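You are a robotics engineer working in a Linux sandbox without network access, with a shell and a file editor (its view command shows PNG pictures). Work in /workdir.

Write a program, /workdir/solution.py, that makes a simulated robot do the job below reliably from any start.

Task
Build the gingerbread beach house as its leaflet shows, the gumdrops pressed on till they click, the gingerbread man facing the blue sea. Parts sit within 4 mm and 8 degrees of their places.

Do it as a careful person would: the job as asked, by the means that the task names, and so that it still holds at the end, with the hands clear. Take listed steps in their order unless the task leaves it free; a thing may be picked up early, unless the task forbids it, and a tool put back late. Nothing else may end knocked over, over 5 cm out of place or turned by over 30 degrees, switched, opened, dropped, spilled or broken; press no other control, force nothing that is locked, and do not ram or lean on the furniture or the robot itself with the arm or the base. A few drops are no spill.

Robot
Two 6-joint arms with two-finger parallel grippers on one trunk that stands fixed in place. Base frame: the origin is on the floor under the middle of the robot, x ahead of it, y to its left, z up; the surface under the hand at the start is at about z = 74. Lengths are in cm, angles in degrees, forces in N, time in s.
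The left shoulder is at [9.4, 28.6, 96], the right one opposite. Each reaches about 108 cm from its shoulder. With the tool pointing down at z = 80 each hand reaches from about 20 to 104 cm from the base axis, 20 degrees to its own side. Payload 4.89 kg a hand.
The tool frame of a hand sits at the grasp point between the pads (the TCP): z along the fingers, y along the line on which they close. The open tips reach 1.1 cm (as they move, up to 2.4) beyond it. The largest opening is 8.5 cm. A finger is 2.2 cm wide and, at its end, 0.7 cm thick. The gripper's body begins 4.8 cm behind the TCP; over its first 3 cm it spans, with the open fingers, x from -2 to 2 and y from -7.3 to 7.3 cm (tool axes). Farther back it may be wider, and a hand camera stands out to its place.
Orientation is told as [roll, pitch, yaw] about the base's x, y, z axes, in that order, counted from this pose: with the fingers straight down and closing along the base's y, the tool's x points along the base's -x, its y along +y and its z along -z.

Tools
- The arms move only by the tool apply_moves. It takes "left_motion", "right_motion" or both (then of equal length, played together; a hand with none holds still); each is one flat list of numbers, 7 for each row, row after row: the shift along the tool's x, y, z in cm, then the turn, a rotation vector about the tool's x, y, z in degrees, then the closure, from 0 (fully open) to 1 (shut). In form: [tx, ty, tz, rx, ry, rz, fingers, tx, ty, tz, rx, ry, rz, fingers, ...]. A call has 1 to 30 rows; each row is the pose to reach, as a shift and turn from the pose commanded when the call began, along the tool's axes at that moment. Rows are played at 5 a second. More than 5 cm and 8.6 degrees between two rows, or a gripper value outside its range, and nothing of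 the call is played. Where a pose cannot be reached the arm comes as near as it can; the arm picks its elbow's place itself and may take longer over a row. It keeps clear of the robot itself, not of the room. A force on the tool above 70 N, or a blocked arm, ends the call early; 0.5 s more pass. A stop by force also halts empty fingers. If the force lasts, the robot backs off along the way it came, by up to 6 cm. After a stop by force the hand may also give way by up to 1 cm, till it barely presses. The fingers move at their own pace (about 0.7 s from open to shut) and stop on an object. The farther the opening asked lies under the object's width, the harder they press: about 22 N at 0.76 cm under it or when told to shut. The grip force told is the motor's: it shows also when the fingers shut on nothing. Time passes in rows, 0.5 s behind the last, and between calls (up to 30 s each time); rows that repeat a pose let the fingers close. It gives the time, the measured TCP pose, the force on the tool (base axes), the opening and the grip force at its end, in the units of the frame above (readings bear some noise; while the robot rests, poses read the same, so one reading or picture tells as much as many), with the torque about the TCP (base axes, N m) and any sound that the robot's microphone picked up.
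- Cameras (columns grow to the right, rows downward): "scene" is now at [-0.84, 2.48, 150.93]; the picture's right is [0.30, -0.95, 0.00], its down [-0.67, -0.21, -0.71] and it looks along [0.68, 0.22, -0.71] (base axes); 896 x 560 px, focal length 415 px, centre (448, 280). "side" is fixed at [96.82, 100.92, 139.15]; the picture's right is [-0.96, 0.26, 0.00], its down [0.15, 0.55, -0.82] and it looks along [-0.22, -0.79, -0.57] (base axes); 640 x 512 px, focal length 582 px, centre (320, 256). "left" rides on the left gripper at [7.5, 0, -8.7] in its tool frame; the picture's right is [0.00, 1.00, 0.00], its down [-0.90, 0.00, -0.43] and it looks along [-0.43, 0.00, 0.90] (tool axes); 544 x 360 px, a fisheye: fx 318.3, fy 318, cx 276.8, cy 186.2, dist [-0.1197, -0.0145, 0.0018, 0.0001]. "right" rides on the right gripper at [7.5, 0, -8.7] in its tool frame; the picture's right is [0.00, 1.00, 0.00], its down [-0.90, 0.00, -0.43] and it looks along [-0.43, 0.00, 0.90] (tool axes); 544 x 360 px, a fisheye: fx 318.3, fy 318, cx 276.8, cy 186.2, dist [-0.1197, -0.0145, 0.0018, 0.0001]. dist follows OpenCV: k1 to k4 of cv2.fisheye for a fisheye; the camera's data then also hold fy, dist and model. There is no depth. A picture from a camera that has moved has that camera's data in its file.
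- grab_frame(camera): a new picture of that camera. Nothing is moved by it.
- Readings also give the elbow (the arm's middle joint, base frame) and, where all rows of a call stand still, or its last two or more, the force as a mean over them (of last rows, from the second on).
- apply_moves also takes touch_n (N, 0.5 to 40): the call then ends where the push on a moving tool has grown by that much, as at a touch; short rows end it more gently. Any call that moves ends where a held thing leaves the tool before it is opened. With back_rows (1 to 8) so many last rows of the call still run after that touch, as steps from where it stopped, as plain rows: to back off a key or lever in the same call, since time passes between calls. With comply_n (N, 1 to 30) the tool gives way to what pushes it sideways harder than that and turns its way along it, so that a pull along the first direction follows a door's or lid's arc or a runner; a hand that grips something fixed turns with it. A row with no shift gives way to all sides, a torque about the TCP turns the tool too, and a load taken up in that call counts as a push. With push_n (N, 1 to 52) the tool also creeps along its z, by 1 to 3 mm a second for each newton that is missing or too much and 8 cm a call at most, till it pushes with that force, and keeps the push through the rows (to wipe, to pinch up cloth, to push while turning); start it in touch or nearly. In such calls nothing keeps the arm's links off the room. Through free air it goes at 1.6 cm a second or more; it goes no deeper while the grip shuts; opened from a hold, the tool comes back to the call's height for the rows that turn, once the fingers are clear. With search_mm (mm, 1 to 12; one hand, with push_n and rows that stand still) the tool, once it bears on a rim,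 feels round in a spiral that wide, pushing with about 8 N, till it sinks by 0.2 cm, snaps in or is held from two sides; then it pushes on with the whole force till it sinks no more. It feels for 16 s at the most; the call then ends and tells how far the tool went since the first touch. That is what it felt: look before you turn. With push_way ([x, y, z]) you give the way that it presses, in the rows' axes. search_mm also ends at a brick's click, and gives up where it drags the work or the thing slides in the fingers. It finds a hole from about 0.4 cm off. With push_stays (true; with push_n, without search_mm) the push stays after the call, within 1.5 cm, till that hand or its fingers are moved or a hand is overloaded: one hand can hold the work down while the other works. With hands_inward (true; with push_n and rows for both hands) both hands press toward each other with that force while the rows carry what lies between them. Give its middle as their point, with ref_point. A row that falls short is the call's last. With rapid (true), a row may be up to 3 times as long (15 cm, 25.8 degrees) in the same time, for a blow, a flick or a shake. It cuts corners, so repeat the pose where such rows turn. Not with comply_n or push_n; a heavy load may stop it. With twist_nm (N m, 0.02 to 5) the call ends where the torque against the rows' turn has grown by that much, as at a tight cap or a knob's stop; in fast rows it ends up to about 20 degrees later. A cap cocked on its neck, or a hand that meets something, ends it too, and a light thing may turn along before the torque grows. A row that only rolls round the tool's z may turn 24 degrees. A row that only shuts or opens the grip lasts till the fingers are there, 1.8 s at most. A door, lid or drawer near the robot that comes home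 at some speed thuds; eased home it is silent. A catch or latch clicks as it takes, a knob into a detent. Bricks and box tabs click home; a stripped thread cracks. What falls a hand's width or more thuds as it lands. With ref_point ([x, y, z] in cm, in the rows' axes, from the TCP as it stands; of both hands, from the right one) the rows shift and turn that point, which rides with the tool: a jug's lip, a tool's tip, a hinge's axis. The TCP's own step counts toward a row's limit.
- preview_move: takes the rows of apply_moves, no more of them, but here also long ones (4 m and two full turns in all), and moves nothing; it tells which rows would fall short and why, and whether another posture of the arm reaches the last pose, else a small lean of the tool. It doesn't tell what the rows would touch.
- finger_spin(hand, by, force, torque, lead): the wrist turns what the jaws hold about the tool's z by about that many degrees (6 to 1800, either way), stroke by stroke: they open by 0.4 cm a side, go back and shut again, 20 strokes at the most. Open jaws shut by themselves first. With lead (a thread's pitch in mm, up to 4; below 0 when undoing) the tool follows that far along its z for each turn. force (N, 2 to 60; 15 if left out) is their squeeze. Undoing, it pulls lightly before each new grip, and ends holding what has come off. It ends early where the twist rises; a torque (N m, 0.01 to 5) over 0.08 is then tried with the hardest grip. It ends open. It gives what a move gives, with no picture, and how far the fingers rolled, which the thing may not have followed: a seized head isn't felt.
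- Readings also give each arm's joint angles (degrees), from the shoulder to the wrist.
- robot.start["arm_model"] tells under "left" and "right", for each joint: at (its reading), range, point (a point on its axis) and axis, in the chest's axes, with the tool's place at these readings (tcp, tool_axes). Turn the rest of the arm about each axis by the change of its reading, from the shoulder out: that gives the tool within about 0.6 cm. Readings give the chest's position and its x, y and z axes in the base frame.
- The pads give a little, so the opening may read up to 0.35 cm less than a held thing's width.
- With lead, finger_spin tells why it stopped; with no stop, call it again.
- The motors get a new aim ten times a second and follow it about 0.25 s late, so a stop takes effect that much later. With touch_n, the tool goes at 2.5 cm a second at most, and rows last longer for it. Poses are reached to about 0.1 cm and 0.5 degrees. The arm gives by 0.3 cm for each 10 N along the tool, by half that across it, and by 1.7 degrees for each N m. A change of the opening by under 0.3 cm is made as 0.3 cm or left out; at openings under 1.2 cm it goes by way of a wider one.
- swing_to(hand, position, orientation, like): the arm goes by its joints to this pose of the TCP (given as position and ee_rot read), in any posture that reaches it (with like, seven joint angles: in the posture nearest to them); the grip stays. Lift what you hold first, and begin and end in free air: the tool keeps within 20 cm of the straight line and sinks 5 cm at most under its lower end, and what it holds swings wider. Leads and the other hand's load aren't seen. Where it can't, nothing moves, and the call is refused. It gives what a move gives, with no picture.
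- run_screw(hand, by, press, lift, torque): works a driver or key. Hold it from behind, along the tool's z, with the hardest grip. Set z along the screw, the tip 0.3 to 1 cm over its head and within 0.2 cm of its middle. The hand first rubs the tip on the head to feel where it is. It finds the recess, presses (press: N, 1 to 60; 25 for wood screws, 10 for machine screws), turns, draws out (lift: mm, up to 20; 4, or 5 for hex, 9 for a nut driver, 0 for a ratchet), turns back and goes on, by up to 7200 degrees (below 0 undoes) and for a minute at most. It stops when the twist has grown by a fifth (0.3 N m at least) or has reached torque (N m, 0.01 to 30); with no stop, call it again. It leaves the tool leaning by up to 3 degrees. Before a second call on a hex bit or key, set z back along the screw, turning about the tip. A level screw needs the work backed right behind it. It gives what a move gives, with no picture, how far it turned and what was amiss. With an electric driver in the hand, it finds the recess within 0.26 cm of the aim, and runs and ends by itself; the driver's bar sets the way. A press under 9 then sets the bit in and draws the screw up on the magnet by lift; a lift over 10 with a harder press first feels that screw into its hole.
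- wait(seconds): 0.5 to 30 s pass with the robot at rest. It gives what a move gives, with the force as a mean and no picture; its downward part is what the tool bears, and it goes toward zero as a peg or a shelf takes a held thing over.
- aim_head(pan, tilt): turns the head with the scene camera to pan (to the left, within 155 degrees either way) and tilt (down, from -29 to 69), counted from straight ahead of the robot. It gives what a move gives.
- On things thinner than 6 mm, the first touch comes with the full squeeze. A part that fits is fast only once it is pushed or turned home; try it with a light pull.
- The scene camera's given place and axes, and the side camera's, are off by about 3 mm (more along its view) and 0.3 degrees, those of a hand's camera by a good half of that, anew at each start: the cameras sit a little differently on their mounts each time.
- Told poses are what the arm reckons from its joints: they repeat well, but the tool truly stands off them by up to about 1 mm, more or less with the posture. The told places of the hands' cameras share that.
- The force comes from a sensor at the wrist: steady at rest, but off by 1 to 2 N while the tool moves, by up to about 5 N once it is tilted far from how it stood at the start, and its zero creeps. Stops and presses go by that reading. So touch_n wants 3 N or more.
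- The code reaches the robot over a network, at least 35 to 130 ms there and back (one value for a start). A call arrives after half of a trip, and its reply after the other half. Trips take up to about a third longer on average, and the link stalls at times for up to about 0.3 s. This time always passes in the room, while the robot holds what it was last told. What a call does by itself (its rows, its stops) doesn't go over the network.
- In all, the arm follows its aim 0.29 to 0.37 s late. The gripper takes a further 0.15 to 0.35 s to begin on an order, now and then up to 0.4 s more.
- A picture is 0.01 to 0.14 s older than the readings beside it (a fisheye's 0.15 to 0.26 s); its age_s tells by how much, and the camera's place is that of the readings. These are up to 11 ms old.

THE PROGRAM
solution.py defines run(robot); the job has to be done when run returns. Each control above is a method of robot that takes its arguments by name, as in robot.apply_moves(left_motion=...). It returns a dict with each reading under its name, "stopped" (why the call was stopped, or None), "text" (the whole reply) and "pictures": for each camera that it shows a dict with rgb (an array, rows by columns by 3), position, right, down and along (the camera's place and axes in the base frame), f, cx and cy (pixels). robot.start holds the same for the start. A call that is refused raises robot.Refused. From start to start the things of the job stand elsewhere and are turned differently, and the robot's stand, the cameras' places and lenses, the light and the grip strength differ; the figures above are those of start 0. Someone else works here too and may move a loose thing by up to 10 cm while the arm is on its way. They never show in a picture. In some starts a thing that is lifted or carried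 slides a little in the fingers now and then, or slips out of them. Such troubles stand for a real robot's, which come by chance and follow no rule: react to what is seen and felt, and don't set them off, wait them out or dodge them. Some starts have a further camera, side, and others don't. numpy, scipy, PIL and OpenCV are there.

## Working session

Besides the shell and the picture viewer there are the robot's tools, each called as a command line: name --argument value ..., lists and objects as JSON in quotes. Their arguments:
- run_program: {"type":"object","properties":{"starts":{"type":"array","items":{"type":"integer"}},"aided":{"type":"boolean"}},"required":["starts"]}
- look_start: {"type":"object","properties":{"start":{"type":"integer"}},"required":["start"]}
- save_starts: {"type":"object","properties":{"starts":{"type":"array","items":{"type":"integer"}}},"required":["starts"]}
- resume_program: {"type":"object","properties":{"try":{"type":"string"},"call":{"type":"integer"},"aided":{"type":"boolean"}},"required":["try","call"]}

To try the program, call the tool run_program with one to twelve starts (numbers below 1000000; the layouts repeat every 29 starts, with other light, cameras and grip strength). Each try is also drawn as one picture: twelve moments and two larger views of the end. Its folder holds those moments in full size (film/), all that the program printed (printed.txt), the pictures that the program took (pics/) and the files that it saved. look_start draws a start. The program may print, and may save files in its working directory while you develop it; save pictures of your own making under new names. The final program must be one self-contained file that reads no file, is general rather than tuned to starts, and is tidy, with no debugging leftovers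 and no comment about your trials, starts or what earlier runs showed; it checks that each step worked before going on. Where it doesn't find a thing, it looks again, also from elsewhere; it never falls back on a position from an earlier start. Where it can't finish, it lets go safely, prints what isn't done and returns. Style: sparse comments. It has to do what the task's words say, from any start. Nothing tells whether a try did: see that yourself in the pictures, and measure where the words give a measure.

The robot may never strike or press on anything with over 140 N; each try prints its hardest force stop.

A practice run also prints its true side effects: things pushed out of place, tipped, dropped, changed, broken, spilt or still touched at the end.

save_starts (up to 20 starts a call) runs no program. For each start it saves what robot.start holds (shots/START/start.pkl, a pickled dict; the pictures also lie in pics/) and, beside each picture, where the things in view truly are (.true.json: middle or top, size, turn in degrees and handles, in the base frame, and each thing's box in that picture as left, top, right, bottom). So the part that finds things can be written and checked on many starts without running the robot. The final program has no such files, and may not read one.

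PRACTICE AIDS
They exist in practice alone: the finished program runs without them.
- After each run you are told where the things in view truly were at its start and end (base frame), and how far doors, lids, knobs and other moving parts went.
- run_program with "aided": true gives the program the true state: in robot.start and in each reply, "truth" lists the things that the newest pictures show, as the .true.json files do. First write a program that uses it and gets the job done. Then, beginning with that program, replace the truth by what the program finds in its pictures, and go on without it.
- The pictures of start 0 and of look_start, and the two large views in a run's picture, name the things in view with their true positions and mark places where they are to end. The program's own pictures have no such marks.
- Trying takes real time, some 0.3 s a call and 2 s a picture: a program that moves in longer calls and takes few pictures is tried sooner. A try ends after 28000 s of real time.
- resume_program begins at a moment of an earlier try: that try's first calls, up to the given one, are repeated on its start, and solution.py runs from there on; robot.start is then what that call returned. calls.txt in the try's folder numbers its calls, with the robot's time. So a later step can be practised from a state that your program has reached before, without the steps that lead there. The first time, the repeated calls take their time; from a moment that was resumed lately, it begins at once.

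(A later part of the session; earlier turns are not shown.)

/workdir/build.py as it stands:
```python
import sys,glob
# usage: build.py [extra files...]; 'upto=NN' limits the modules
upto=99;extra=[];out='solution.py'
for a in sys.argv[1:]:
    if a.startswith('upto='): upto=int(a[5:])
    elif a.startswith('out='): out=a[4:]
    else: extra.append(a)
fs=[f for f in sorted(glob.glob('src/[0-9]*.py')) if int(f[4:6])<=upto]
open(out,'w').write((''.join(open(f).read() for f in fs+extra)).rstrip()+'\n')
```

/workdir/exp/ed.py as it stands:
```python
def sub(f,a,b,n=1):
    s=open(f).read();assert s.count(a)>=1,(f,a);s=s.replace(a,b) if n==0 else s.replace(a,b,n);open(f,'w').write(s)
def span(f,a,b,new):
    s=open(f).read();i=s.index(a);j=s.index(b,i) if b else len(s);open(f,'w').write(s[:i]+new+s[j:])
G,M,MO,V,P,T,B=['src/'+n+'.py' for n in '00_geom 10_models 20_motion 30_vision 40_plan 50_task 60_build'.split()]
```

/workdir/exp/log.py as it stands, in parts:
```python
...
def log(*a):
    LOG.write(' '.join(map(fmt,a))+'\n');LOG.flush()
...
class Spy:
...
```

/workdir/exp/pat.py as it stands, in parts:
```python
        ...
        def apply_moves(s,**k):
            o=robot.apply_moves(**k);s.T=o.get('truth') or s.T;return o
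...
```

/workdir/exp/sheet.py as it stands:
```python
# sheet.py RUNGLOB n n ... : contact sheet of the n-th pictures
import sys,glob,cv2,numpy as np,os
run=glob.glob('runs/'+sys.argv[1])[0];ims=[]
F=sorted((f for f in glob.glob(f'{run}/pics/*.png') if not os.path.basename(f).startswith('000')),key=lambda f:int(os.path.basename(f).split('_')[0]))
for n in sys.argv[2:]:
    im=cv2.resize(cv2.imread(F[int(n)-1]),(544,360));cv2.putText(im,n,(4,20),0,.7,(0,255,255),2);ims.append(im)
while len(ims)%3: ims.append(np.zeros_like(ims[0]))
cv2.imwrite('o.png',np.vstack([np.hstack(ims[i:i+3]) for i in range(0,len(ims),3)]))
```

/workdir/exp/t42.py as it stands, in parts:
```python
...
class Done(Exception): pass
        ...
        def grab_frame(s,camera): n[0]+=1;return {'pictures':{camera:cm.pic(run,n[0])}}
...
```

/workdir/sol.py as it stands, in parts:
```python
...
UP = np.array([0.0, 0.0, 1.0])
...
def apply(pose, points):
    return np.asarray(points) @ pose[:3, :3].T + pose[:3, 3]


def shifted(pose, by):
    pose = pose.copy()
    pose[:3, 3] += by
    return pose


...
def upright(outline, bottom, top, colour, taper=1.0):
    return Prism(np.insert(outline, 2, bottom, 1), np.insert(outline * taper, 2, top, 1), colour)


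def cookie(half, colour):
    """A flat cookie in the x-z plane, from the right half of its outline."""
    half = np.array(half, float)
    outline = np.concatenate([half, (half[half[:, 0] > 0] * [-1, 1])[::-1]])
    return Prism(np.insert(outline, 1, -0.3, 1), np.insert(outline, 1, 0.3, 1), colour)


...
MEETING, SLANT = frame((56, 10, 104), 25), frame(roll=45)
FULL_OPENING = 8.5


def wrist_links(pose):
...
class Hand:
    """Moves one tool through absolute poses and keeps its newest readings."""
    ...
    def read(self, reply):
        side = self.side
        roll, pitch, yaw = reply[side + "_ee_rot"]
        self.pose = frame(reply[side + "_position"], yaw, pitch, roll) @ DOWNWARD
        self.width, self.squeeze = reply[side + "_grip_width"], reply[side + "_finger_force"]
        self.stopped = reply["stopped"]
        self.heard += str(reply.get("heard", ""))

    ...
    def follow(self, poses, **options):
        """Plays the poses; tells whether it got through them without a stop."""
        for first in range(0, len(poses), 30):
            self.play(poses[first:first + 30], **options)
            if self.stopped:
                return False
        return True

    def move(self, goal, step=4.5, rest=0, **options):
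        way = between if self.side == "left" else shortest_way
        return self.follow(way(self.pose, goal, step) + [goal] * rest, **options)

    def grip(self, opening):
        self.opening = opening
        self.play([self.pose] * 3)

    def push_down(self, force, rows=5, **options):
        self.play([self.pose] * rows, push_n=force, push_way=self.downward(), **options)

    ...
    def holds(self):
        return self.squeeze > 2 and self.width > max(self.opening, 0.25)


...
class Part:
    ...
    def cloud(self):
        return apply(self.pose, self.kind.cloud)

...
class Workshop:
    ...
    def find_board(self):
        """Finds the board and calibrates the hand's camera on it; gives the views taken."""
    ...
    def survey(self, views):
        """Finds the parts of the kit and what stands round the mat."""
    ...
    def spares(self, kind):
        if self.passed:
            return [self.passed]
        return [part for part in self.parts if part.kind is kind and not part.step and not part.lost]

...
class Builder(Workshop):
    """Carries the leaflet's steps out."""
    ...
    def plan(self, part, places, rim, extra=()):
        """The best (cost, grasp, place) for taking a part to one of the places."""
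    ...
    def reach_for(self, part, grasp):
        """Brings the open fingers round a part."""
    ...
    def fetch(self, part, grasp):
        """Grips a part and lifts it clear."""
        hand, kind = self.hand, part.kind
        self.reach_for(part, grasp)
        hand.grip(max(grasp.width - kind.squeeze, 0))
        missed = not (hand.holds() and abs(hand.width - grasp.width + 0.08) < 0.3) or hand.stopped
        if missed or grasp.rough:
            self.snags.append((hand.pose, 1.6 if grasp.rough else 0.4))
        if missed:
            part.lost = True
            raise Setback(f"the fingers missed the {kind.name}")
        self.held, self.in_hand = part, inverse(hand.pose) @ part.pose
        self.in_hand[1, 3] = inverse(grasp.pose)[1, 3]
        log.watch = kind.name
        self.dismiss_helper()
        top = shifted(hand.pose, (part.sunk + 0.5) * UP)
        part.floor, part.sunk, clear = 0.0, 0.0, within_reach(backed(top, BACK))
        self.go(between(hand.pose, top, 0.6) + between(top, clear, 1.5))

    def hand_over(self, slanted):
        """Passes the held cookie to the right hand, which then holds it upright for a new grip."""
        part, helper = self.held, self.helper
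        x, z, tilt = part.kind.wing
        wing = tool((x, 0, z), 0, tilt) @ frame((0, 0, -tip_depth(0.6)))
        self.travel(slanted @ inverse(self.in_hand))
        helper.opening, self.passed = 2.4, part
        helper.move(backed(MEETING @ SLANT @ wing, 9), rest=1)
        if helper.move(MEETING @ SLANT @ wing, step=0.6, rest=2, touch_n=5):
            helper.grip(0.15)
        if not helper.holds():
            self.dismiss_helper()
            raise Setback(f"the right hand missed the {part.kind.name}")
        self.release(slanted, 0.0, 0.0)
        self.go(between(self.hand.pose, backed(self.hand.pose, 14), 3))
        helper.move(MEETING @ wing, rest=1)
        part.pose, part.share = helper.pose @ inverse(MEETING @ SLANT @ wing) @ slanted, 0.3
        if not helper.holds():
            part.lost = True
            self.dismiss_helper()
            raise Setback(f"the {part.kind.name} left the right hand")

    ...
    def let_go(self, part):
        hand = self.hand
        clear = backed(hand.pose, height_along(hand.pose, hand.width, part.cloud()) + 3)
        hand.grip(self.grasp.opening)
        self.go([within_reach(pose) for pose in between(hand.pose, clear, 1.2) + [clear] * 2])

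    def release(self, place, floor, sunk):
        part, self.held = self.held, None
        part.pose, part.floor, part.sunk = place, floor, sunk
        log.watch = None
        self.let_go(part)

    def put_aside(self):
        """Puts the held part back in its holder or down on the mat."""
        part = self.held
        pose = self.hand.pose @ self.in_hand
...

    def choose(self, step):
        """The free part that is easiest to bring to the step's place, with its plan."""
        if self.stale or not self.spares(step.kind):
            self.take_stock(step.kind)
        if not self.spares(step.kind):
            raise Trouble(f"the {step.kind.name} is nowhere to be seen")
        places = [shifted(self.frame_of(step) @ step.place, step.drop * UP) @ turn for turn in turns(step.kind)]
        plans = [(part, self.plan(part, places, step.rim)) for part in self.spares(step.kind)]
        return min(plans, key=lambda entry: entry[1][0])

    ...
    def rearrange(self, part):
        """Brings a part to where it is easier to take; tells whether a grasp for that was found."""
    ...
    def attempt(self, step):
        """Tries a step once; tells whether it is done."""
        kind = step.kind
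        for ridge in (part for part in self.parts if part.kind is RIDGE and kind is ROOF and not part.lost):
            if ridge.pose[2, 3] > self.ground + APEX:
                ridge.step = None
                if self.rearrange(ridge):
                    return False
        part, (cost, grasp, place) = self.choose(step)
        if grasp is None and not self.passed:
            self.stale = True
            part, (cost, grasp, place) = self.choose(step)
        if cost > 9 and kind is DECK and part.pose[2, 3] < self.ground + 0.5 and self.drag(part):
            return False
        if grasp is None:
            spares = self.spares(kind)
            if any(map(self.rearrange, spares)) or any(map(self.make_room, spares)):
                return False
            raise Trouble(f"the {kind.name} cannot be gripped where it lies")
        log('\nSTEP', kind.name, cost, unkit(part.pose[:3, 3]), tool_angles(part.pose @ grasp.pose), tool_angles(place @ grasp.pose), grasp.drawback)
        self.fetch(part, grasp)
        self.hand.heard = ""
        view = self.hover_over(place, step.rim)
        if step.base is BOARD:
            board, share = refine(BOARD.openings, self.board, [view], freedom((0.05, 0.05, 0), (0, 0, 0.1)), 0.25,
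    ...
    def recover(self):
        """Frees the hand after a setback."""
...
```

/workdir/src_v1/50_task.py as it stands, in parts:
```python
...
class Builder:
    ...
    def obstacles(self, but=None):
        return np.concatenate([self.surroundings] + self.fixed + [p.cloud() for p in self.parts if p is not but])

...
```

```bash
cd /workdir && grep -n "HEARD" runs/039_start257/log.txt | cut -c1-200; grep -n "at grasp" runs/039_start257/log.txt | tr '\n' ' '; awk '/at grasp/{k++} k==6||k==9||k==3' runs/039_start257/log.txt | grep -v pic | cut -c1-130
```

```text
119:at grasp [-0.03,0.0,0.01] 150:at grasp [0.01,-0.05,0.06] 177:at grasp [-0.01,0.01,0.01] 206:at grasp [-0.05,-0.01,0.05] 231:at grasp [-0.03,-0.04,0.05] 256:at grasp [-0.01,-0.02,0.04] 281:at grasp [-0.08,0.06,-0.08] 306:at grasp [0.01,-0.07,-0.04] 331:at grasp [0.0,0.0,-0.03] 354:at grasp [-0.02,0.04,-0.05] 377:at grasp [-0.01,0.0,-0.04] at grasp [-0.01,0.01,0.01]
  #118 t210/404 3  [18.67,-5.9,81.93] F [-0.3,0.1,0.1] w 0.6 0.6   
  #119 t212/408 3  [18.67,-5.9,81.93] F [-0.3,0.1,0.1] w 1.6 0.1   
  #120 t214/412 3  [18.67,-5.9,81.93] F [-0.3,0.0,0.1] w 0.6 7.9   
  #121 t216/417 3  [18.67,-5.9,81.93] F [-0.3,0.0,0.1] w 1.6 0.1   
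  #122 t217/421 3  [18.66,-5.89,81.93] F [-0.3,0.0,0.1] w 0.6 8.4   
  #123 t219/427 3  [18.67,-5.9,81.93] F [-0.2,0.1,0.0] w 1.6 0.0   
  #124 t221/433 3  [18.67,-5.9,81.92] F [-0.3,0.1,0.0] w 0.4 40.2   
  #125 t223/437 3  [18.67,-5.9,81.93] F [-0.2,0.1,0.0] w 1.6 0.1   
  #126 t225/441 3  [18.67,-5.9,81.92] F [-0.2,0.1,0.1] w 0.36 39.0   
  #127 t227/446 3  [18.67,-5.9,81.93] F [-0.2,0.1,0.0] w 1.6 0.0   
  #128 t228/451 3  [18.67,-5.9,81.92] F [-0.2,0.1,0.0] w 0.36 39.1   
  #129 t230/456 3  [18.67,-5.9,81.93] F [-0.2,0.1,0.0] w 1.6 0.1   
  #130 t232/460 3  [18.67,-5.9,81.92] F [-0.2,0.1,0.0] w 0.36 39.5   
  #131 t234/465 3  [18.67,-5.9,81.93] F [-0.2,0.1,0.0] w 1.6 0.0   
  #132 t236/469 3  [18.67,-5.9,81.92] F [-0.2,0.1,0.0] w 0.36 39.5   
  #133 t237/473 3  [18.67,-5.9,81.93] F [-0.2,0.2,0.0] w 1.6 0.1   
  #134 t239/476 3  [18.67,-5.9,81.92] F [-0.2,0.2,0.0] w 0.36 39.1   
  #135 t241/482 3  [18.67,-5.9,81.93] F [-0.2,0.2,-0.1] w 1.6 0.1   
  #136 t242/486 3  [18.67,-5.9,81.93] F [-0.3,0.2,0.0] w 1.88 0.1   
  #137 t245/492 7  [18.69,-5.89,87.87] F [0.0,0.4,-0.3] w 1.88 0.1   
  #139 t247/496 5  [25.22,-13.87,88.73] F [-0.2,-0.7,0.5] w 3.48 0.0   
  #141 t248/499 5  [25.26,-5.9,86.64] F [1.0,-0.6,0.5] w 3.48 0.0   
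relook 0.9 0.95 0.81 [0.02,0.04,-0.06] [0.01,0.01,0.31]
  #143 t250/501 3  [25.95,-5.9,84.61] F [0.8,-0.7,0.9] w 1.8 0.1   
  #144 t252/503 7 t5 [26.92,-5.86,81.83] F [0.5,-0.8,1.3] w 1.8 0.2   
at grasp [-0.01,-0.02,0.04]
  #191 t337/692 3  [-13.15,-7.6,77.99] F [-0.2,0.2,0.0] w 1.64 2.2   
  #192 t339/696 3  [-13.15,-7.6,77.99] F [-0.2,0.2,0.0] w 2.64 0.1   
  #193 t342/705 3  [-13.13,-7.6,78.0] F [-0.2,0.2,0.0] w 2.44 0.0 stopped in row 3 (left hand): the held thing left the tool; the 
  #194 t344/709 3  [-13.13,-7.6,78.0] F [-0.1,0.2,0.0] w 2.64 0.1   
  #195 t346/714 3  [-13.13,-7.6,78.0] F [-0.1,0.2,0.0] w 1.48 1.2   
  #196 t347/717 3  [-13.13,-7.6,78.0] F [-0.1,0.2,0.0] w 2.56 0.1   
  #197 t349/722 3  [-13.13,-7.6,78.0] F [-0.2,0.2,-0.1] w 1.44 2.9   
  #198 t351/726 3  [-13.13,-7.6,78.0] F [-0.2,0.2,0.0] w 2.64 0.1   
  #199 t353/731 3  [-13.13,-7.6,78.0] F [-0.2,0.2,0.0] w 1.44 3.9   
  #200 t354/735 3  [-13.13,-7.6,78.0] F [-0.1,0.2,0.0] w 2.6 0.0   
  #201 t356/741 3  [-13.13,-7.6,78.0] F [-0.2,0.2,0.0] w 1.44 6.9   
  #202 t358/745 3  [-13.13,-7.6,78.0] F [-0.1,0.2,0.0] w 2.56 0.0   
  #203 t360/750 3  [-13.13,-7.6,77.99] F [-0.2,0.2,-0.1] w 1.48 0.7   
  #204 t361/754 3  [-13.13,-7.6,78.0] F [-0.2,0.2,-0.1] w 2.56 0.2   
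  #205 t363/755 3  [-13.13,-7.6,78.0] F [-0.2,0.2,-0.1] w 2.88 0.2   
  #206 t365/757 6  [-13.16,-7.57,82.21] F [-0.3,-0.2,-0.1] w 2.88 0.1   
  #208 t369/763 13  [21.02,-16.34,84.0] F [-0.2,0.5,0.2] w 3.48 0.2   
  #210 t371/765 5  [28.96,-16.28,82.02] F [-0.1,0.1,-0.2] w 3.48 0.0   
relook 0.92 0.9 0.93 [0.0,0.02,-0.01] [0.0,0.0,0.0]
  #212 t372/767 3  [29.03,-16.36,79.84] F [0.1,-0.1,0.2] w 2.96 0.1   
  #213 t374/769 6 t5 [28.98,-16.19,77.72] F [0.2,0.1,0.2] w 2.96 0.0   
at grasp [0.0,0.0,-0.03]
  #260 t455/925 3  [22.81,9.64,77.95] F [0.2,0.2,-0.3] w 2.24 1.5 stopped in row 3 (left hand): the held thing left the tool; the 
  #261 t457/929 3  [22.81,9.64,77.95] F [0.2,0.2,-0.3] w 2.72 0.0   
  #262 t459/934 3  [22.81,9.64,77.95] F [0.2,0.2,-0.3] w 1.68 1.1   
  #263 t461/937 3  [22.81,9.64,77.95] F [0.2,0.2,-0.3] w 2.68 0.0   
  #264 t462/942 3  [22.81,9.64,77.95] F [0.2,0.2,-0.2] w 1.64 3.1   
  #265 t464/945 3  [22.81,9.64,77.95] F [0.2,0.2,-0.3] w 2.72 0.1   
  #266 t467/952 3  [22.81,9.64,77.95] F [0.2,0.2,-0.3] w 2.28 1.5 stopped in row 3 (left hand): the held thing left the tool; the 
  #267 t468/957 3  [22.81,9.64,77.95] F [0.2,0.2,-0.3] w 2.72 0.1   
  #268 t470/962 3  [22.81,9.64,77.95] F [0.2,0.2,-0.3] w 1.48 6.2   
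  #269 t472/967 3  [22.81,9.64,77.95] F [0.2,0.2,-0.3] w 2.76 0.1   
  #270 t474/968 3  [22.81,9.64,77.95] F [0.2,0.2,-0.4] w 1.64 0.1   
  #271 t476/970 3  [22.81,9.64,77.95] F [0.3,0.2,-0.4] w 2.76 0.0   
  #272 t477/971 3  [22.81,9.64,77.95] F [0.3,0.2,-0.4] w 2.76 0.0   
  #273 t479/973 6  [22.81,9.6,81.72] F [0.2,0.3,-0.5] w 2.76 0.0   
  #275 t482/979 7  [20.99,0.31,94.77] F [-0.3,0.1,-0.4] w 3.56 0.1   
  #277 t484/982 5  [28.67,2.38,92.74] F [0.3,-0.1,-0.6] w 3.56 0.1   
relook 0.79 0.8 0.77 [0.01,-0.02,-0.01] [-0.02,0.01,-0.02]
  #279 t486/984 3  [28.69,2.37,90.59] F [0.5,0.4,-0.1] w 2.44 0.1   
  #280 t488/987 10 t5 [28.72,2.39,86.11] F [0.1,0.2,0.4] w 2.44 0.1   
```

```bash
cd /workdir && cat > exp/e62.py <<'E'
def run(robot):
    h=Hand(robot,'left')
    o=robot.apply_moves(left_motion=[0,0,0,0,0,0,1-1.5/8.5]*3);print(o['text'][:900])
    o=robot.wait(seconds=1);print(o['left_grip_width'],o['left_finger_force'])
    robot.grab_frame(camera='left')
E
python3 build.py upto=20 exp/e62.py; grep -h "left the tool" -B3 -A3 runs/03[02]*/log.txt | cut -c1-210 | head -40
```

```text
  #409 t727/1317 8 t5 [28.11,-5.86,81.46] F [0.0,-1.7,-3.3] w 1.75 0.0   
at grasp [-0.04,0.03,0.07]
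  #410 t729/1319 3  [28.11,-5.87,81.46] F [-0.2,-1.6,-3.1] w 0.53 28.5   
  #411 t730/1324 6  [30.94,-5.9,84.93] F [0.3,-1.3,-3.8] w 0.0 24.7 stopped in row 6 (left hand): the held thing left the tool; the commanded pose is now the   held [-3.43,-0.1,6.57] y0 t1
SETBACK the gingerbread man left the fingers
  #412 t732/1328 3  [30.96,-5.9,84.94] F [0.2,-1.4,-3.4] w 1.22 0.0   held [-3.55,-0.03,6.59] y0 t0
  #413 t734/1330 4  [34.29,-5.95,87.19] F [-0.2,-1.2,-3.6] w 1.22 0.1   held [-3.54,-0.03,10.61] y0 t0
```

resume_program --try "039_start257" --call 192 --aided true

```text
start 257: the program ran to its end; ended at 344 s after 3 calls; force stops 0; side effects: gb roof broken; picture: runs/040_start257/film.png
truly, at the start (base frame, cm): candy stilt middle [59.9, 22.8, 77.9], turned -135.0 degrees; candy stilt middle [56.5, 19.4, 77.9], turned -135.0 degrees; candy stilt middle [53.1, 16.1, 77.9], turned -135.0 degrees; candy stilt middle [49.7, 12.7, 77.9], turned -135.0 degrees; gingerbread deck middle [106.3, 36.5, 76.0], turned -135.0 degrees; gingerbread gable middle [100.5, 44.5, 79.8], turned -135.0 degrees; gingerbread wall middle [94.0, 51.0, 77.6], turned -135.0 degrees; gingerbread roof middle [83.9, 39.6, 75.8], turned 74.0 degrees; gingerbread gable middle [97.2, 47.7, 79.8], turned -135.0 degrees; gingerbread wall middle [90.7, 54.2, 77.6], turned -135.0 degrees; gingerbread roof middle [75.4, 33.8, 75.8], turned -135.0 degrees; ridge candy middle [87.1, 45.5, 76.2], turned -135.0 degrees; palm trunk middle [61.3, 3.0, 81.6], turned -135.0 degrees; palm top middle [70.6, 2.0, 75.6], turned 42.0 degrees; cookie surfboard middle [62.6, 15.9, 78.6], turned -135.0 degrees; gingerbread man middle [56.4, 9.8, 78.3], turned -135.0 degrees
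truly, at the end (base frame, cm): candy stilt middle [59.9, 22.8, 77.9], turned -135.0 degrees; candy stilt middle [56.5, 19.4, 77.9], turned -135.0 degrees; candy stilt middle [53.1, 16.1, 77.9], turned -135.0 degrees; candy stilt middle [49.7, 12.7, 77.9], turned -135.0 degrees; gingerbread deck middle [106.2, 36.3, 76.0], turned -135.0 degrees; gingerbread gable middle [100.5, 44.5, 79.8], turned -135.0 degrees; gingerbread wall middle [94.0, 51.0, 77.6], turned -135.0 degrees; gingerbread roof middle [83.8, 39.6, 75.8], turned 75.0 degrees; gingerbread gable middle [97.2, 47.7, 79.8], turned -135.0 degrees; gingerbread wall middle [90.7, 54.2, 77.6], turned -135.0 degrees; gingerbread roof middle [75.4, 33.8, 75.8], turned -135.0 degrees; ridge candy middle [87.1, 45.5, 76.2], turned -135.0 degrees; palm trunk middle [61.3, 3.0, 81.6], turned -135.0 degrees; palm top middle [70.6, 2.1, 75.6], turned 42.0 degrees; cookie surfboard middle [61.9, 16.6, 78.5], turned -135.0 degrees; gingerbread man middle [56.4, 9.8, 78.3], turned -135.0 degrees
clock: 341.9
left_position: [83.93, 39.65, 78.03]
left_ee_rot: [-0.2, 0.0, 14.1]
left_force: [-0.1, 0.2, 0.0]
left_mean force: [-0.18, 0.19, 0.01]
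left_wrist_torque: [-0.03, -0.02, -0.01]
left_grip_width: 2.44
left_finger_force: 0.1
left_joint angles: [-8.2, 51.5, 0.0, 69.7, 121.1, 89.8, 5.8]
left_elbow: [39.0, 46.11, 122.51]
right_position: [40.0, -39.97, 110.01]
right_ee_rot: [0.0, 0.0, -0.1]
right_force: [0.1, -0.3, 0.1]
right_mean force: [-0.02, -0.35, 0.42]
right_wrist_torque: [0.03, 0.0, -0.01]
right_grip_width: 8.52
right_finger_force: 0.0
right_joint angles: [-19.8, -24.9, 0.0, 115.4, 90.5, 90.0, -19.7]
right_elbow: [-10.6, -35.3, 134.6]
left joints allow a turn about the tool's z of: [180.0, -170.0]
chest position: [-0.01, -0.0, 96.0]
chest axes: [[1.0, 0.0, 0.0], [0.0, 1.0, 0.0], [0.0, 0.0, 1.0]]
head pan, tilt: [10.8, 45.0]
stopped in row 3 (left hand): the held thing left the
1.52 0.1
```

```bash
cd /workdir && for r in runs/032*; do echo -n "${r: -3}:$(grep -A12 'STEP gable' $r/log.txt | grep -m1 held | sed 's/.* w //' | cut -d' ' -f1,2) "; done; echo; cat > exp/e63.py <<'E'
def run(robot):
    spy=Spy(robot);b=Builder(spy);b.survey(b.find_board());h=b.hand
    for part in [p for p in b.parts if p.kind.wing]:
        kind=part.kind
        cost,grasp,_=b.plan(part,[part.pose],0)
        if grasp is None: continue
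        try: b.reach_for(part,grasp)
        except Setback as e: print(e);b.recover();continue
        out=[];p0=h.pose.copy()
        for o in (.44,.44,.44):
            h.grip(o);out.append(f'{h.width:.2f}/{h.squeeze:.0f}'+('!' if h.stopped else ''));h.grip(1.8)
        h.grip(.44);log.watch=kind.name
        h.move(shifted(p0,.6*UP),step=.6,rest=1)
        h.follow([shifted(p0,z*UP) for z in np.arange(.4,-1.01,-.2)],touch_n=4)
        out.append(f'touch {h.pose[2,3]-p0[2,3]:.2f}'+('' if h.stopped else ' NOSTOP'))
        for f in (3,6,9):
            h.push_down(f,rows=4);out.append(f'{f}N {h.pose[2,3]-p0[2,3]:.2f}')
            if h.pose[2,3]-p0[2,3]<-.8: break
        out.append(f'{h.width:.2f}/{h.squeeze:.0f}');log.watch=None
        print(kind.name[:7],' '.join(out))
        b.let_go(part)
E
python3 build.py exp/log.py exp/e63.py
```

```text
241:0.48 40.7 242:0.53 31.2 243:0.52 31.3 244:0.55 27.3 245:0.57 18.8 246:0.45 34.7 247:0.47 28.4 248:0.55 22.6 249:0.49 28.1 250:0.48 23.3 
```

run_program --starts '[0,249,257]' --aided true

```text
start 0: the program ran to its end; ended at 293 s after 177 calls; force stops 0; side effects: none; picture: runs/041_start0/film.png
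truly, at the start (base frame, cm): candy stilt middle [59.9, 22.8, 77.9], turned -135.0 degrees; candy stilt middle [56.5, 19.4, 77.9], turned -135.0 degrees; candy stilt middle [53.1, 16.1, 77.9], turned -135.0 degrees; candy stilt middle [49.7, 12.7, 77.9], turned -135.0 degrees; gingerbread deck middle [106.4, 33.7, 76.0], turned 125.0 degrees; gingerbread gable middle [100.5, 44.5, 79.8], turned -135.0 degrees; gingerbread wall middle [94.0, 51.0, 77.6], turned -135.0 degrees; gingerbread roof middle [81.9, 40.3, 75.8], turned -135.0 degrees; gingerbread gable middle [97.2, 47.7, 79.8], turned -135.0 degrees; gingerbread wall middle [90.7, 54.2, 77.6], turned -135.0 degrees; gingerbread roof middle [75.4, 33.8, 75.8], turned -135.0 degrees; ridge candy middle [87.1, 45.5, 76.2], turned -135.0 degrees; palm trunk middle [61.3, 3.0, 81.6], turned -135.0 degrees; palm top middle [74.0, 8.3, 75.6], turned -54.0 degrees; cookie surfboard middle [62.6, 15.9, 78.6], turned -135.0 degrees; gingerbread man middle [56.4, 9.8, 78.3], turned -135.0 degrees
truly, at the end (base frame, cm): candy stilt middle [59.9, 22.8, 77.9], turned -135.0 degrees; candy stilt middle [56.5, 19.4, 77.9], turned -135.0 degrees; candy stilt middle [53.1, 16.1, 77.9], turned -135.0 degrees; candy stilt middle [49.7, 12.7, 77.9], turned -135.0 degrees; gingerbread deck middle [106.4, 33.7, 76.0], turned 124.0 degrees; gingerbread gable middle [100.5, 44.5, 79.8], turned -135.0 degrees; gingerbread wall middle [94.0, 50.9, 77.6], turned -135.0 degrees; gingerbread roof middle [81.9, 40.3, 75.8], turned -135.0 degrees; gingerbread gable middle [97.2, 47.8, 79.8], turned -135.0 degrees; gingerbread wall middle [90.7, 54.2, 77.6], turned -135.0 degrees; gingerbread roof middle [75.4, 33.8, 75.8],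 turned -135.0 degrees; ridge candy middle [87.1, 45.5, 76.2], turned -135.0 degrees; palm trunk middle [61.3, 3.0, 81.6], turned -135.0 degrees; palm top middle [74.0, 8.3, 75.6], turned -54.0 degrees; cookie surfboard middle [62.6, 15.9, 78.6], turned -137.0 degrees; gingerbread man middle [56.4, 9.8, 78.3], turned -135.0 degrees
gable 0.59/5 0.59/3 0.59/4 touch -0.01 3N -0.02 6N -0.02 9N -0.07 0.59/4
gable 0.59/4 0.59/4 0.59/4 touch 0.00 3N -0.01 6N -0.01 9N -0.05 0.59/4
wall 0.59/4 0.59/4 0.59/4 touch 0.02 3N 0.00 6N -0.01 9N -0.21 0.59/4
wall 0.59/4 0.59/4 0.59/4 touch 0.00 3N 0.00 6N 0.00 9N -0.03 0.59/4
surfboa 0.59/4 0.59/4 0.59/4 touch -0.04 3N -0.09 6N -0.16 9N -0.34 0.59/3
gingerb 0.59/4 0.59/4 0.59/4 touch 0.00 3N 0.00 6N -0.01 9N -0.01 0.59/4

start 249: the program ran to its end; ended at 305 s after 177 calls; force stops 0; side effects: none; picture: runs/041_start249/film.png
truly, at the start (base frame, cm): candy stilt middle [59.9, 22.8, 77.9], turned -135.0 degrees; candy stilt middle [56.5, 19.4, 77.9], turned -135.0 degrees; candy stilt middle [53.1, 16.1, 77.9], turned -135.0 degrees; candy stilt middle [49.7, 12.7, 77.9], turned -135.0 degrees; gingerbread deck middle [106.3, 36.5, 76.0], turned -135.0 degrees; gingerbread gable middle [100.5, 44.5, 79.8], turned -135.0 degrees; gingerbread wall middle [94.0, 51.0, 77.6], turned -135.0 degrees; gingerbread roof middle [81.9, 40.3, 75.8], turned -135.0 degrees; gingerbread gable middle [97.2, 47.7, 79.8], turned -135.0 degrees; gingerbread wall middle [90.7, 54.2, 77.6], turned -135.0 degrees; gingerbread roof middle [72.9, 34.6, 75.8], turned 31.0 degrees; ridge candy middle [87.1, 45.5, 76.2], turned -135.0 degrees; palm trunk middle [61.3, 3.0, 81.6], turned -135.0 degrees; palm top middle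 [70.8, 8.4, 75.6], turned 171.0 degrees; cookie surfboard middle [62.6, 15.9, 78.6], turned -135.0 degrees; gingerbread man middle [56.4, 9.8, 78.3], turned -135.0 degrees
truly, at the end (base frame, cm): candy stilt middle [59.9, 22.8, 77.9], turned -135.0 degrees; candy stilt middle [56.5, 19.4, 77.9], turned -135.0 degrees; candy stilt middle [53.1, 16.1, 77.9], turned -135.0 degrees; candy stilt middle [49.7, 12.7, 77.9], turned -135.0 degrees; gingerbread deck middle [106.4, 36.5, 76.0], turned -135.0 degrees; gingerbread gable middle [100.5, 44.4, 79.8], turned -135.0 degrees; gingerbread wall middle [94.0, 50.9, 77.6], turned -135.0 degrees; gingerbread roof middle [81.9, 40.3, 75.8], turned -135.0 degrees; gingerbread gable middle [97.2, 47.8, 79.8], turned -135.0 degrees; gingerbread wall middle [90.8, 54.2, 77.6], turned -135.0 degrees; gingerbread roof middle [72.9, 34.6, 75.8], turned 31.0 degrees; ridge candy middle [87.1, 45.5, 76.2], turned -135.0 degrees; palm trunk middle [61.3, 3.0, 81.6], turned -135.0 degrees; palm top middle [70.8, 8.4, 75.6], turned 171.0 degrees; cookie surfboard middle [62.6, 15.9, 78.6], turned -134.0 degrees; gingerbread man middle [56.4, 9.8, 78.3], turned -134.0 degrees
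gable 0.57/6 0.57/6 0.57/5 touch -0.01 3N -0.01 6N -0.01 9N -0.04 0.57/5
gable 0.57/5 0.57/6 0.57/6 touch 0.01 3N 0.00 6N 0.00 9N -0.06 0.61/5
wall 0.61/6 0.61/5 0.61/6 touch 0.03 3N 0.01 6N 0.01 9N -0.07 0.61/6
wall 0.61/5 0.57/6 0.57/6 touch 0.00 3N 0.00 6N 0.00 9N -0.01 0.57/5
surfboa 0.61/6 0.61/6 0.61/6 touch -0.03 3N -0.04 6N -0.08 9N -0.20 0.61/6
gingerb 0.61/6 0.57/5 0.57/6 touch 0.01 3N 0.01 6N 0.01 9N 0.00 0.61/6

start 257: the program ran to its end; ended at 306 s after 177 calls; force stops 0; side effects: none; picture: runs/041_start257/film.png
truly, at the start (base frame, cm): candy stilt middle [59.9, 22.8, 77.9], turned -135.0 degrees; candy stilt middle [56.5, 19.4, 77.9], turned -135.0 degrees; candy stilt middle [53.1, 16.1, 77.9], turned -135.0 degrees; candy stilt middle [49.7, 12.7, 77.9], turned -135.0 degrees; gingerbread deck middle [106.3, 36.5, 76.0], turned -135.0 degrees; gingerbread gable middle [100.5, 44.5, 79.8], turned -135.0 degrees; gingerbread wall middle [94.0, 51.0, 77.6], turned -135.0 degrees; gingerbread roof middle [83.9, 39.6, 75.8], turned 74.0 degrees; gingerbread gable middle [97.2, 47.7, 79.8], turned -135.0 degrees; gingerbread wall middle [90.7, 54.2, 77.6], turned -135.0 degrees; gingerbread roof middle [75.4, 33.8, 75.8], turned -135.0 degrees; ridge candy middle [87.1, 45.5, 76.2], turned -135.0 degrees; palm trunk middle [61.3, 3.0, 81.6], turned -135.0 degrees; palm top middle [70.6, 2.0, 75.6], turned 42.0 degrees; cookie surfboard middle [62.6, 15.9, 78.6], turned -135.0 degrees; gingerbread man middle [56.4, 9.8, 78.3], turned -135.0 degrees
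truly, at the end (base frame, cm): candy stilt middle [59.9, 22.8, 77.9], turned -135.0 degrees; candy stilt middle [56.5, 19.4, 77.9], turned -135.0 degrees; candy stilt middle [53.1, 16.1, 77.9], turned -135.0 degrees; candy stilt middle [49.7, 12.7, 77.9], turned -135.0 degrees; gingerbread deck middle [106.4, 36.5, 76.0], turned -135.0 degrees; gingerbread gable middle [100.5, 44.4, 79.8], turned -135.0 degrees; gingerbread wall middle [94.0, 51.0, 77.6], turned -135.0 degrees; gingerbread roof middle [83.9, 39.6, 75.8], turned 74.0 degrees; gingerbread gable middle [97.2, 47.7, 79.8], turned -135.0 degrees; gingerbread wall middle [90.7, 54.2, 77.6], turned -135.0 degrees; gingerbread roof middle [75.4, 33.8, 75.8], turned -135.0 degrees; ridge candy middle [87.1, 45.5, 76.2], turned -135.0 degrees; palm trunk middle [61.3, 3.0, 81.6], turned -135.0 degrees; palm top middle [70.6, 2.1, 75.6], turned 42.0 degrees; cookie surfboard middle [62.6, 15.9, 78.6], turned -134.0 degrees; gingerbread man middle [56.4, 9.8, 78.3], turned -135.0 degrees
gable 0.40/39 0.40/6 0.40/6 touch 0.00 3N -0.01 6N -0.01 9N -0.01 0.40/6
gable 0.56/8 0.56/8 0.56/8 touch -0.08 3N -0.08 6N -0.08 9N -0.08 0.56/8
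wall 0.56/8 0.56/8 0.56/8 touch -0.02 3N -0.02 6N -0.03 9N -0.03 0.56/8
wall 0.56/7 0.56/8 0.56/8 touch 0.00 3N 0.00 6N -0.01 9N -0.01 0.56/7
surfboa 0.60/8 0.60/8 0.60/9 touch -0.03 3N -0.03 6N -0.03 9N -0.04 0.60/8
gingerb 0.56/8 0.56/8 0.56/8 touch 0.02 3N 0.02 6N 0.02 9N 0.02 0.56/8
```

```bash
cd /workdir && PYTHONPATH=exp python3 - <<'E'
from ed import *
sub(MO,"FULL_OPENING = 8.5\n","FULL_OPENING = 8.5\nGENTLEST = 0.45  # Any narrower opening counts as shut, and the full force dents a cookie.\n")
sub(MO,"return self.squeeze > 2 and self.width > max(self.opening, 0.25)","return self.squeeze > 1.3 and self.width > max(self.opening - 0.15, 0.2)")
sub(B,"hand.grip(max(grasp.width - kind.squeeze, 0))","hand.grip(max(grasp.width - kind.squeeze, GENTLEST))")
s=open(B).read().replace("helper.grip(0.15)","helper.grip(GENTLEST)");open(B,'w').write(s)
sub(B,"""        log.watch = None
        self.let_go(part)
""","""        log.watch = None
        if part.kind.wing:
            # Between barely open fingers a cookie comes to rest upright.
            self.hand.grip(self.hand.width + 0.45)
        self.let_go(part)
""")
sub(B,'''    def choose(self, step):
        """The free part that is easiest to bring to the step's place, with its plan."""
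''','''    def obstacles(self, step):
        """The loose parts that lie on or over a step's place."""
        tree = cKDTree(apply(self.board @ step.place, step.kind.cloud)[:, :2])
        loose = [part for part in self.parts if not (part.step or part.lost or self.passed)]
        return [part for part in loose if tree.query(part.cloud()[:, :2])[0].min() < 0.3]

    def candidates(self, step):
        return [part for part in self.obstacles(step) if part.kind is step.kind] or self.spares(step.kind)

    def choose(self, step):
        """The free part that is easiest to bring to the step's place, with its plan."""
''')
sub(B,"step.rim)) for part in self.spares(step.kind)]","step.rim)) for part in self.candidates(step)]")
sub(B,"""            part, (cost, grasp, place) = self.choose(step)
        if cost > 9""","""            part, (cost, grasp, place) = self.choose(step)
        if any(self.rearrange(other) for other in self.obstacles(step) if other.kind is not kind):
            return False
        if cost > 9""")
sub(B,"            spares = self.spares(kind)\n","            spares = self.candidates(step)\n")
E
python3 exp/sheet.py '033*256' 356 357 358 361 371 372 379 380 381 382 383 384; sed -n '1096,1108p' runs/033_start256/calls.txt | tr '\n' ' '; cat exp/t50.py
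```

```text
1096 2035.8 s grab_frame 1097 2037.6 s apply_moves 1098 2037.6 s grab_frame 1099 2039.0 s apply_moves 1100 2041.5 s apply_moves 1101 2043.4 s apply_moves 1102 2045.3 s apply_moves 1103 2047.2 s apply_moves 1104 2048.9 s apply_moves 1105 2050.6 s apply_moves 1106 2056.9 s apply_moves 1107 2057.0 s grab_frame 1108 2059.2 s apply_moves # replay of recorded searches with the real search(): t50 RUN "(n,..)"
from eps import *
import t33
def initial(run):
    L=open(run+'/log.txt').read().split('\n');C=[]
    b=restore(sorted(glob.glob(run+'/state*.pkl'))[0])
    for l in L:
        if l.startswith('found '):
            w=l.split();C.append(apply(frame(kit(*eval(w[-3])),float(w[-2])),K[' '.join(w[1:-4])].cloud))
    return [mk(b,run,n).without(np.concatenate(C),.4) for n in range(9,29)]
def load(run,e,first):
    b=restore(f"{run}/state{e['n']}.pkl");b.first_scan=first;b.rescan=[];b.fixed[0]=apply(b.board,BOARD.cloud)
    b.snags=[s if isinstance(s,tuple) else (s,.4) for s in b.snags]
    return b
if __name__=='__main__':
  run=glob.glob('runs/'+sys.argv[1])[0];first=initial(run)
  for e in searches(run):
    if len(sys.argv)>2 and e['n'] not in eval(sys.argv[2]): continue
    b=load(run,e,first);kind=K[e['name']];t=time.time()
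    scan=[mk(b,run,n) for n in e['scan']];G=[[mk(b,run,n) for n in g] for g in e['close']];calls=[]
    def look_at(spot,*a):
        i=len(calls)%6;calls.append(spot);g=min(G,key=lambda g:np.linalg.norm(aim(g)-spot))
        return g[i] if np.linalg.norm(aim(g)-spot)<5 else nearest_views(scan,spot,9)[::-1][i%max(len(nearest_views(scan,spot,9)),1)]
    b.look_at=look_at
    lost=[p for p in b.parts if p.lost and p.kind is kind];old=list(b.parts)
    b.search(kind,scan,lost[0] if lost else None);F=[p for p in b.parts if p not in old]
    d=lambda x:min([np.linalg.norm(unkit(x)-q[0]) for q in e['T']] or [-1])
    print(run[-3:],e['n'],kind.name,[q[2] for q in e['T']],'spots',[unkit(x)[:2].round().tolist() for x in calls[::6]],f'{time.time()-t:.0f}s',[(round(float(p.share),2),round(float(d(p.middle())),1),round(leaning(p.pose))) for p in F],end=' ',flush=True)
    if F:
        for p in b.parts:
            if p.lost and p.kind is kind: p.kind=GREEN_DROP if kind is not GREEN_DROP else RED_DROP
        t33.plan(b,F[0])
    else: print()
```

View /workdir/o.png

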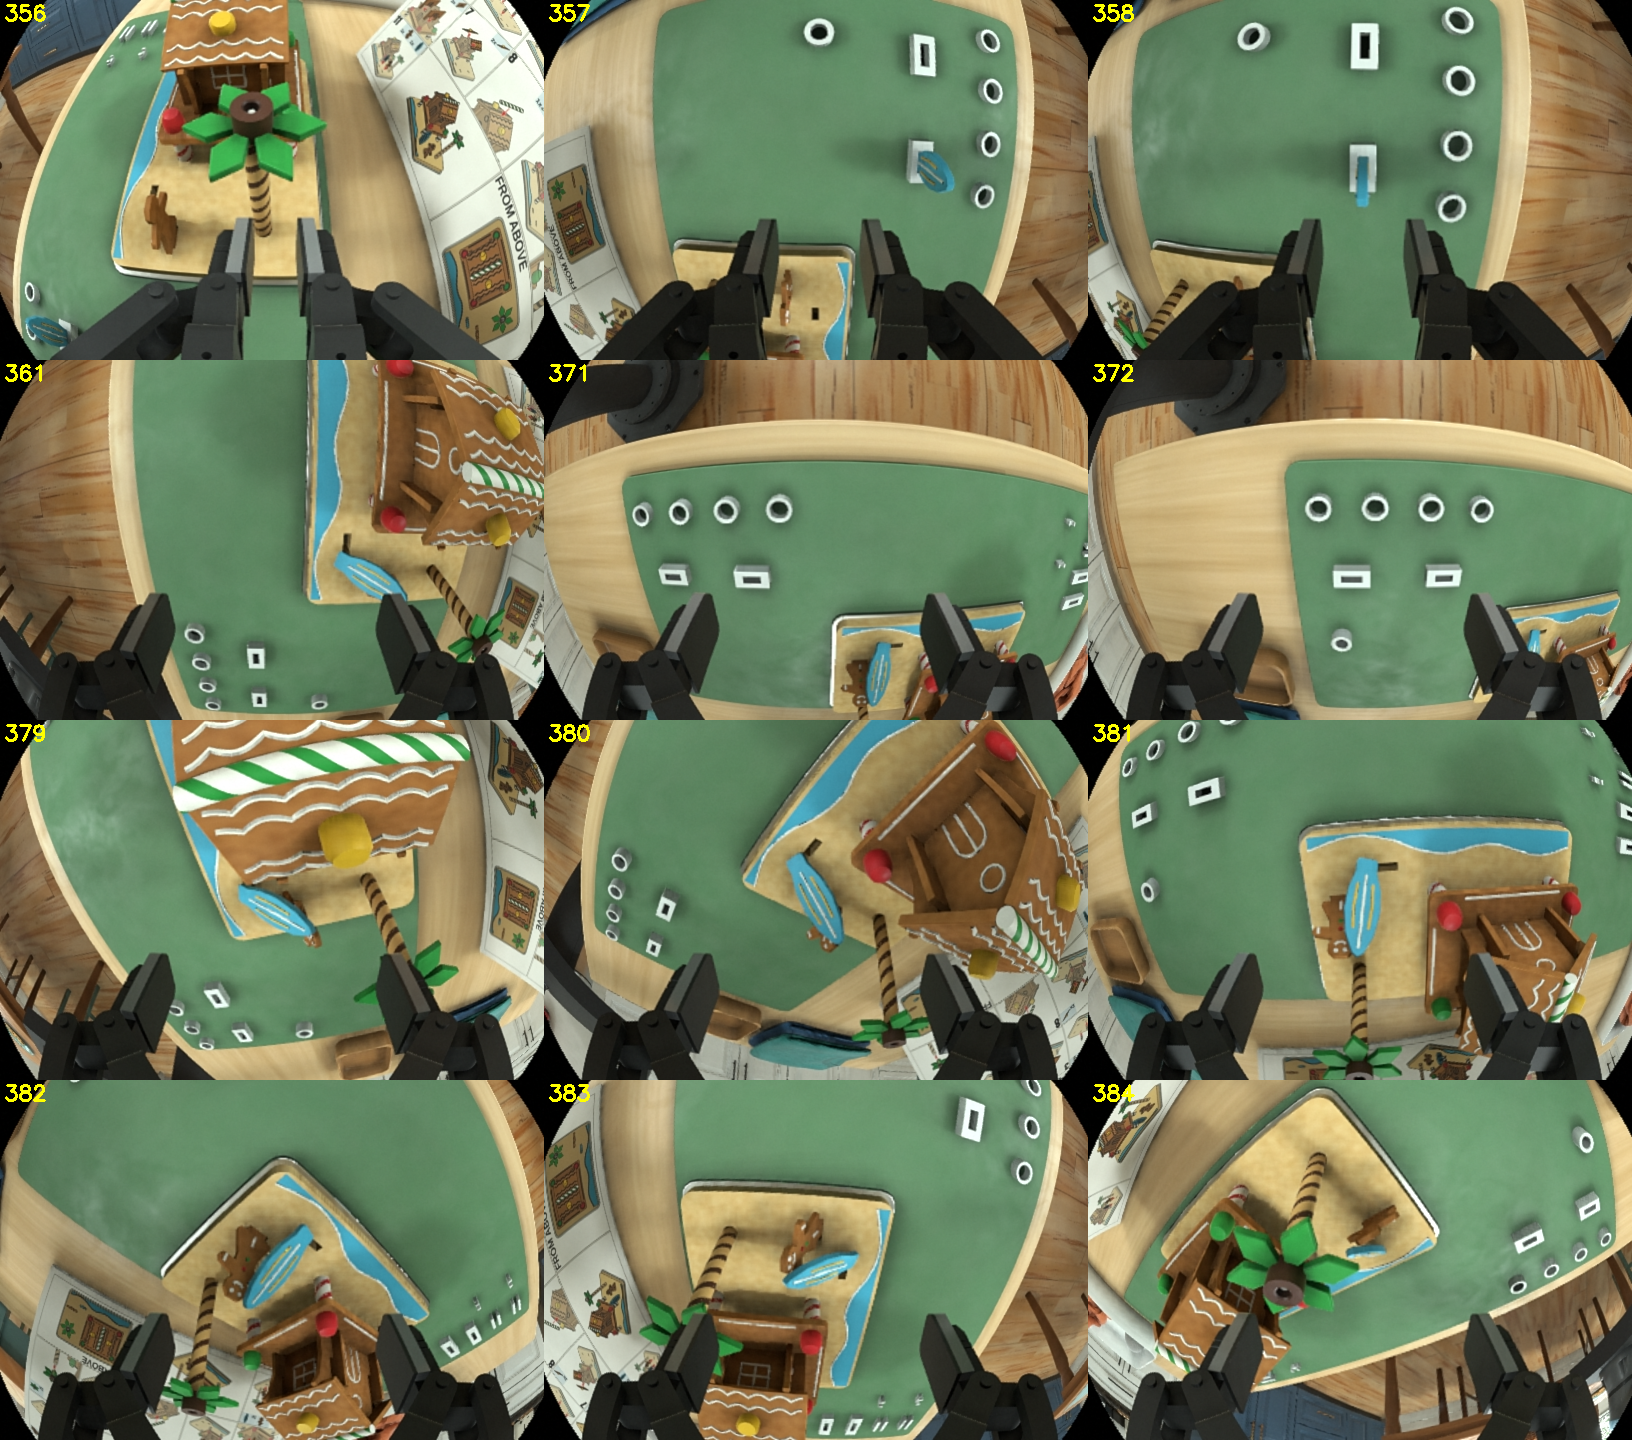

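```bash
cd /workdir && ls && wc -l src/*.py && ls runs | tail -15
```

```text
__pycache__
a.txt
b.txt
before_wrap.py
build.py
c004.npy
common.py
exp
final.py
final_v1.py
lib0.py
log.txt
o.png
o1.png
pics
runs
runs_sv.txt
shots
sol.py
sol_old.py
solution.py
src
src_v1
src_v2
src_v3
src_v4
src_v5
src_v6
src_v7
src_v8
start0
v
    84 src/00_geom.py
   252 src/10_models.py
   177 src/20_motion.py
   439 src/30_vision.py
   175 src/40_plan.py
   359 src/50_task.py
   528 src/60_build.py
  2014 total
033_start258
033_start259
033_start260
034_start256
034_start257
034_start258
035_start258
036_start258
037_start258
038_start258
039_start257
040_start257
041_start0
041_start249
041_start257
```

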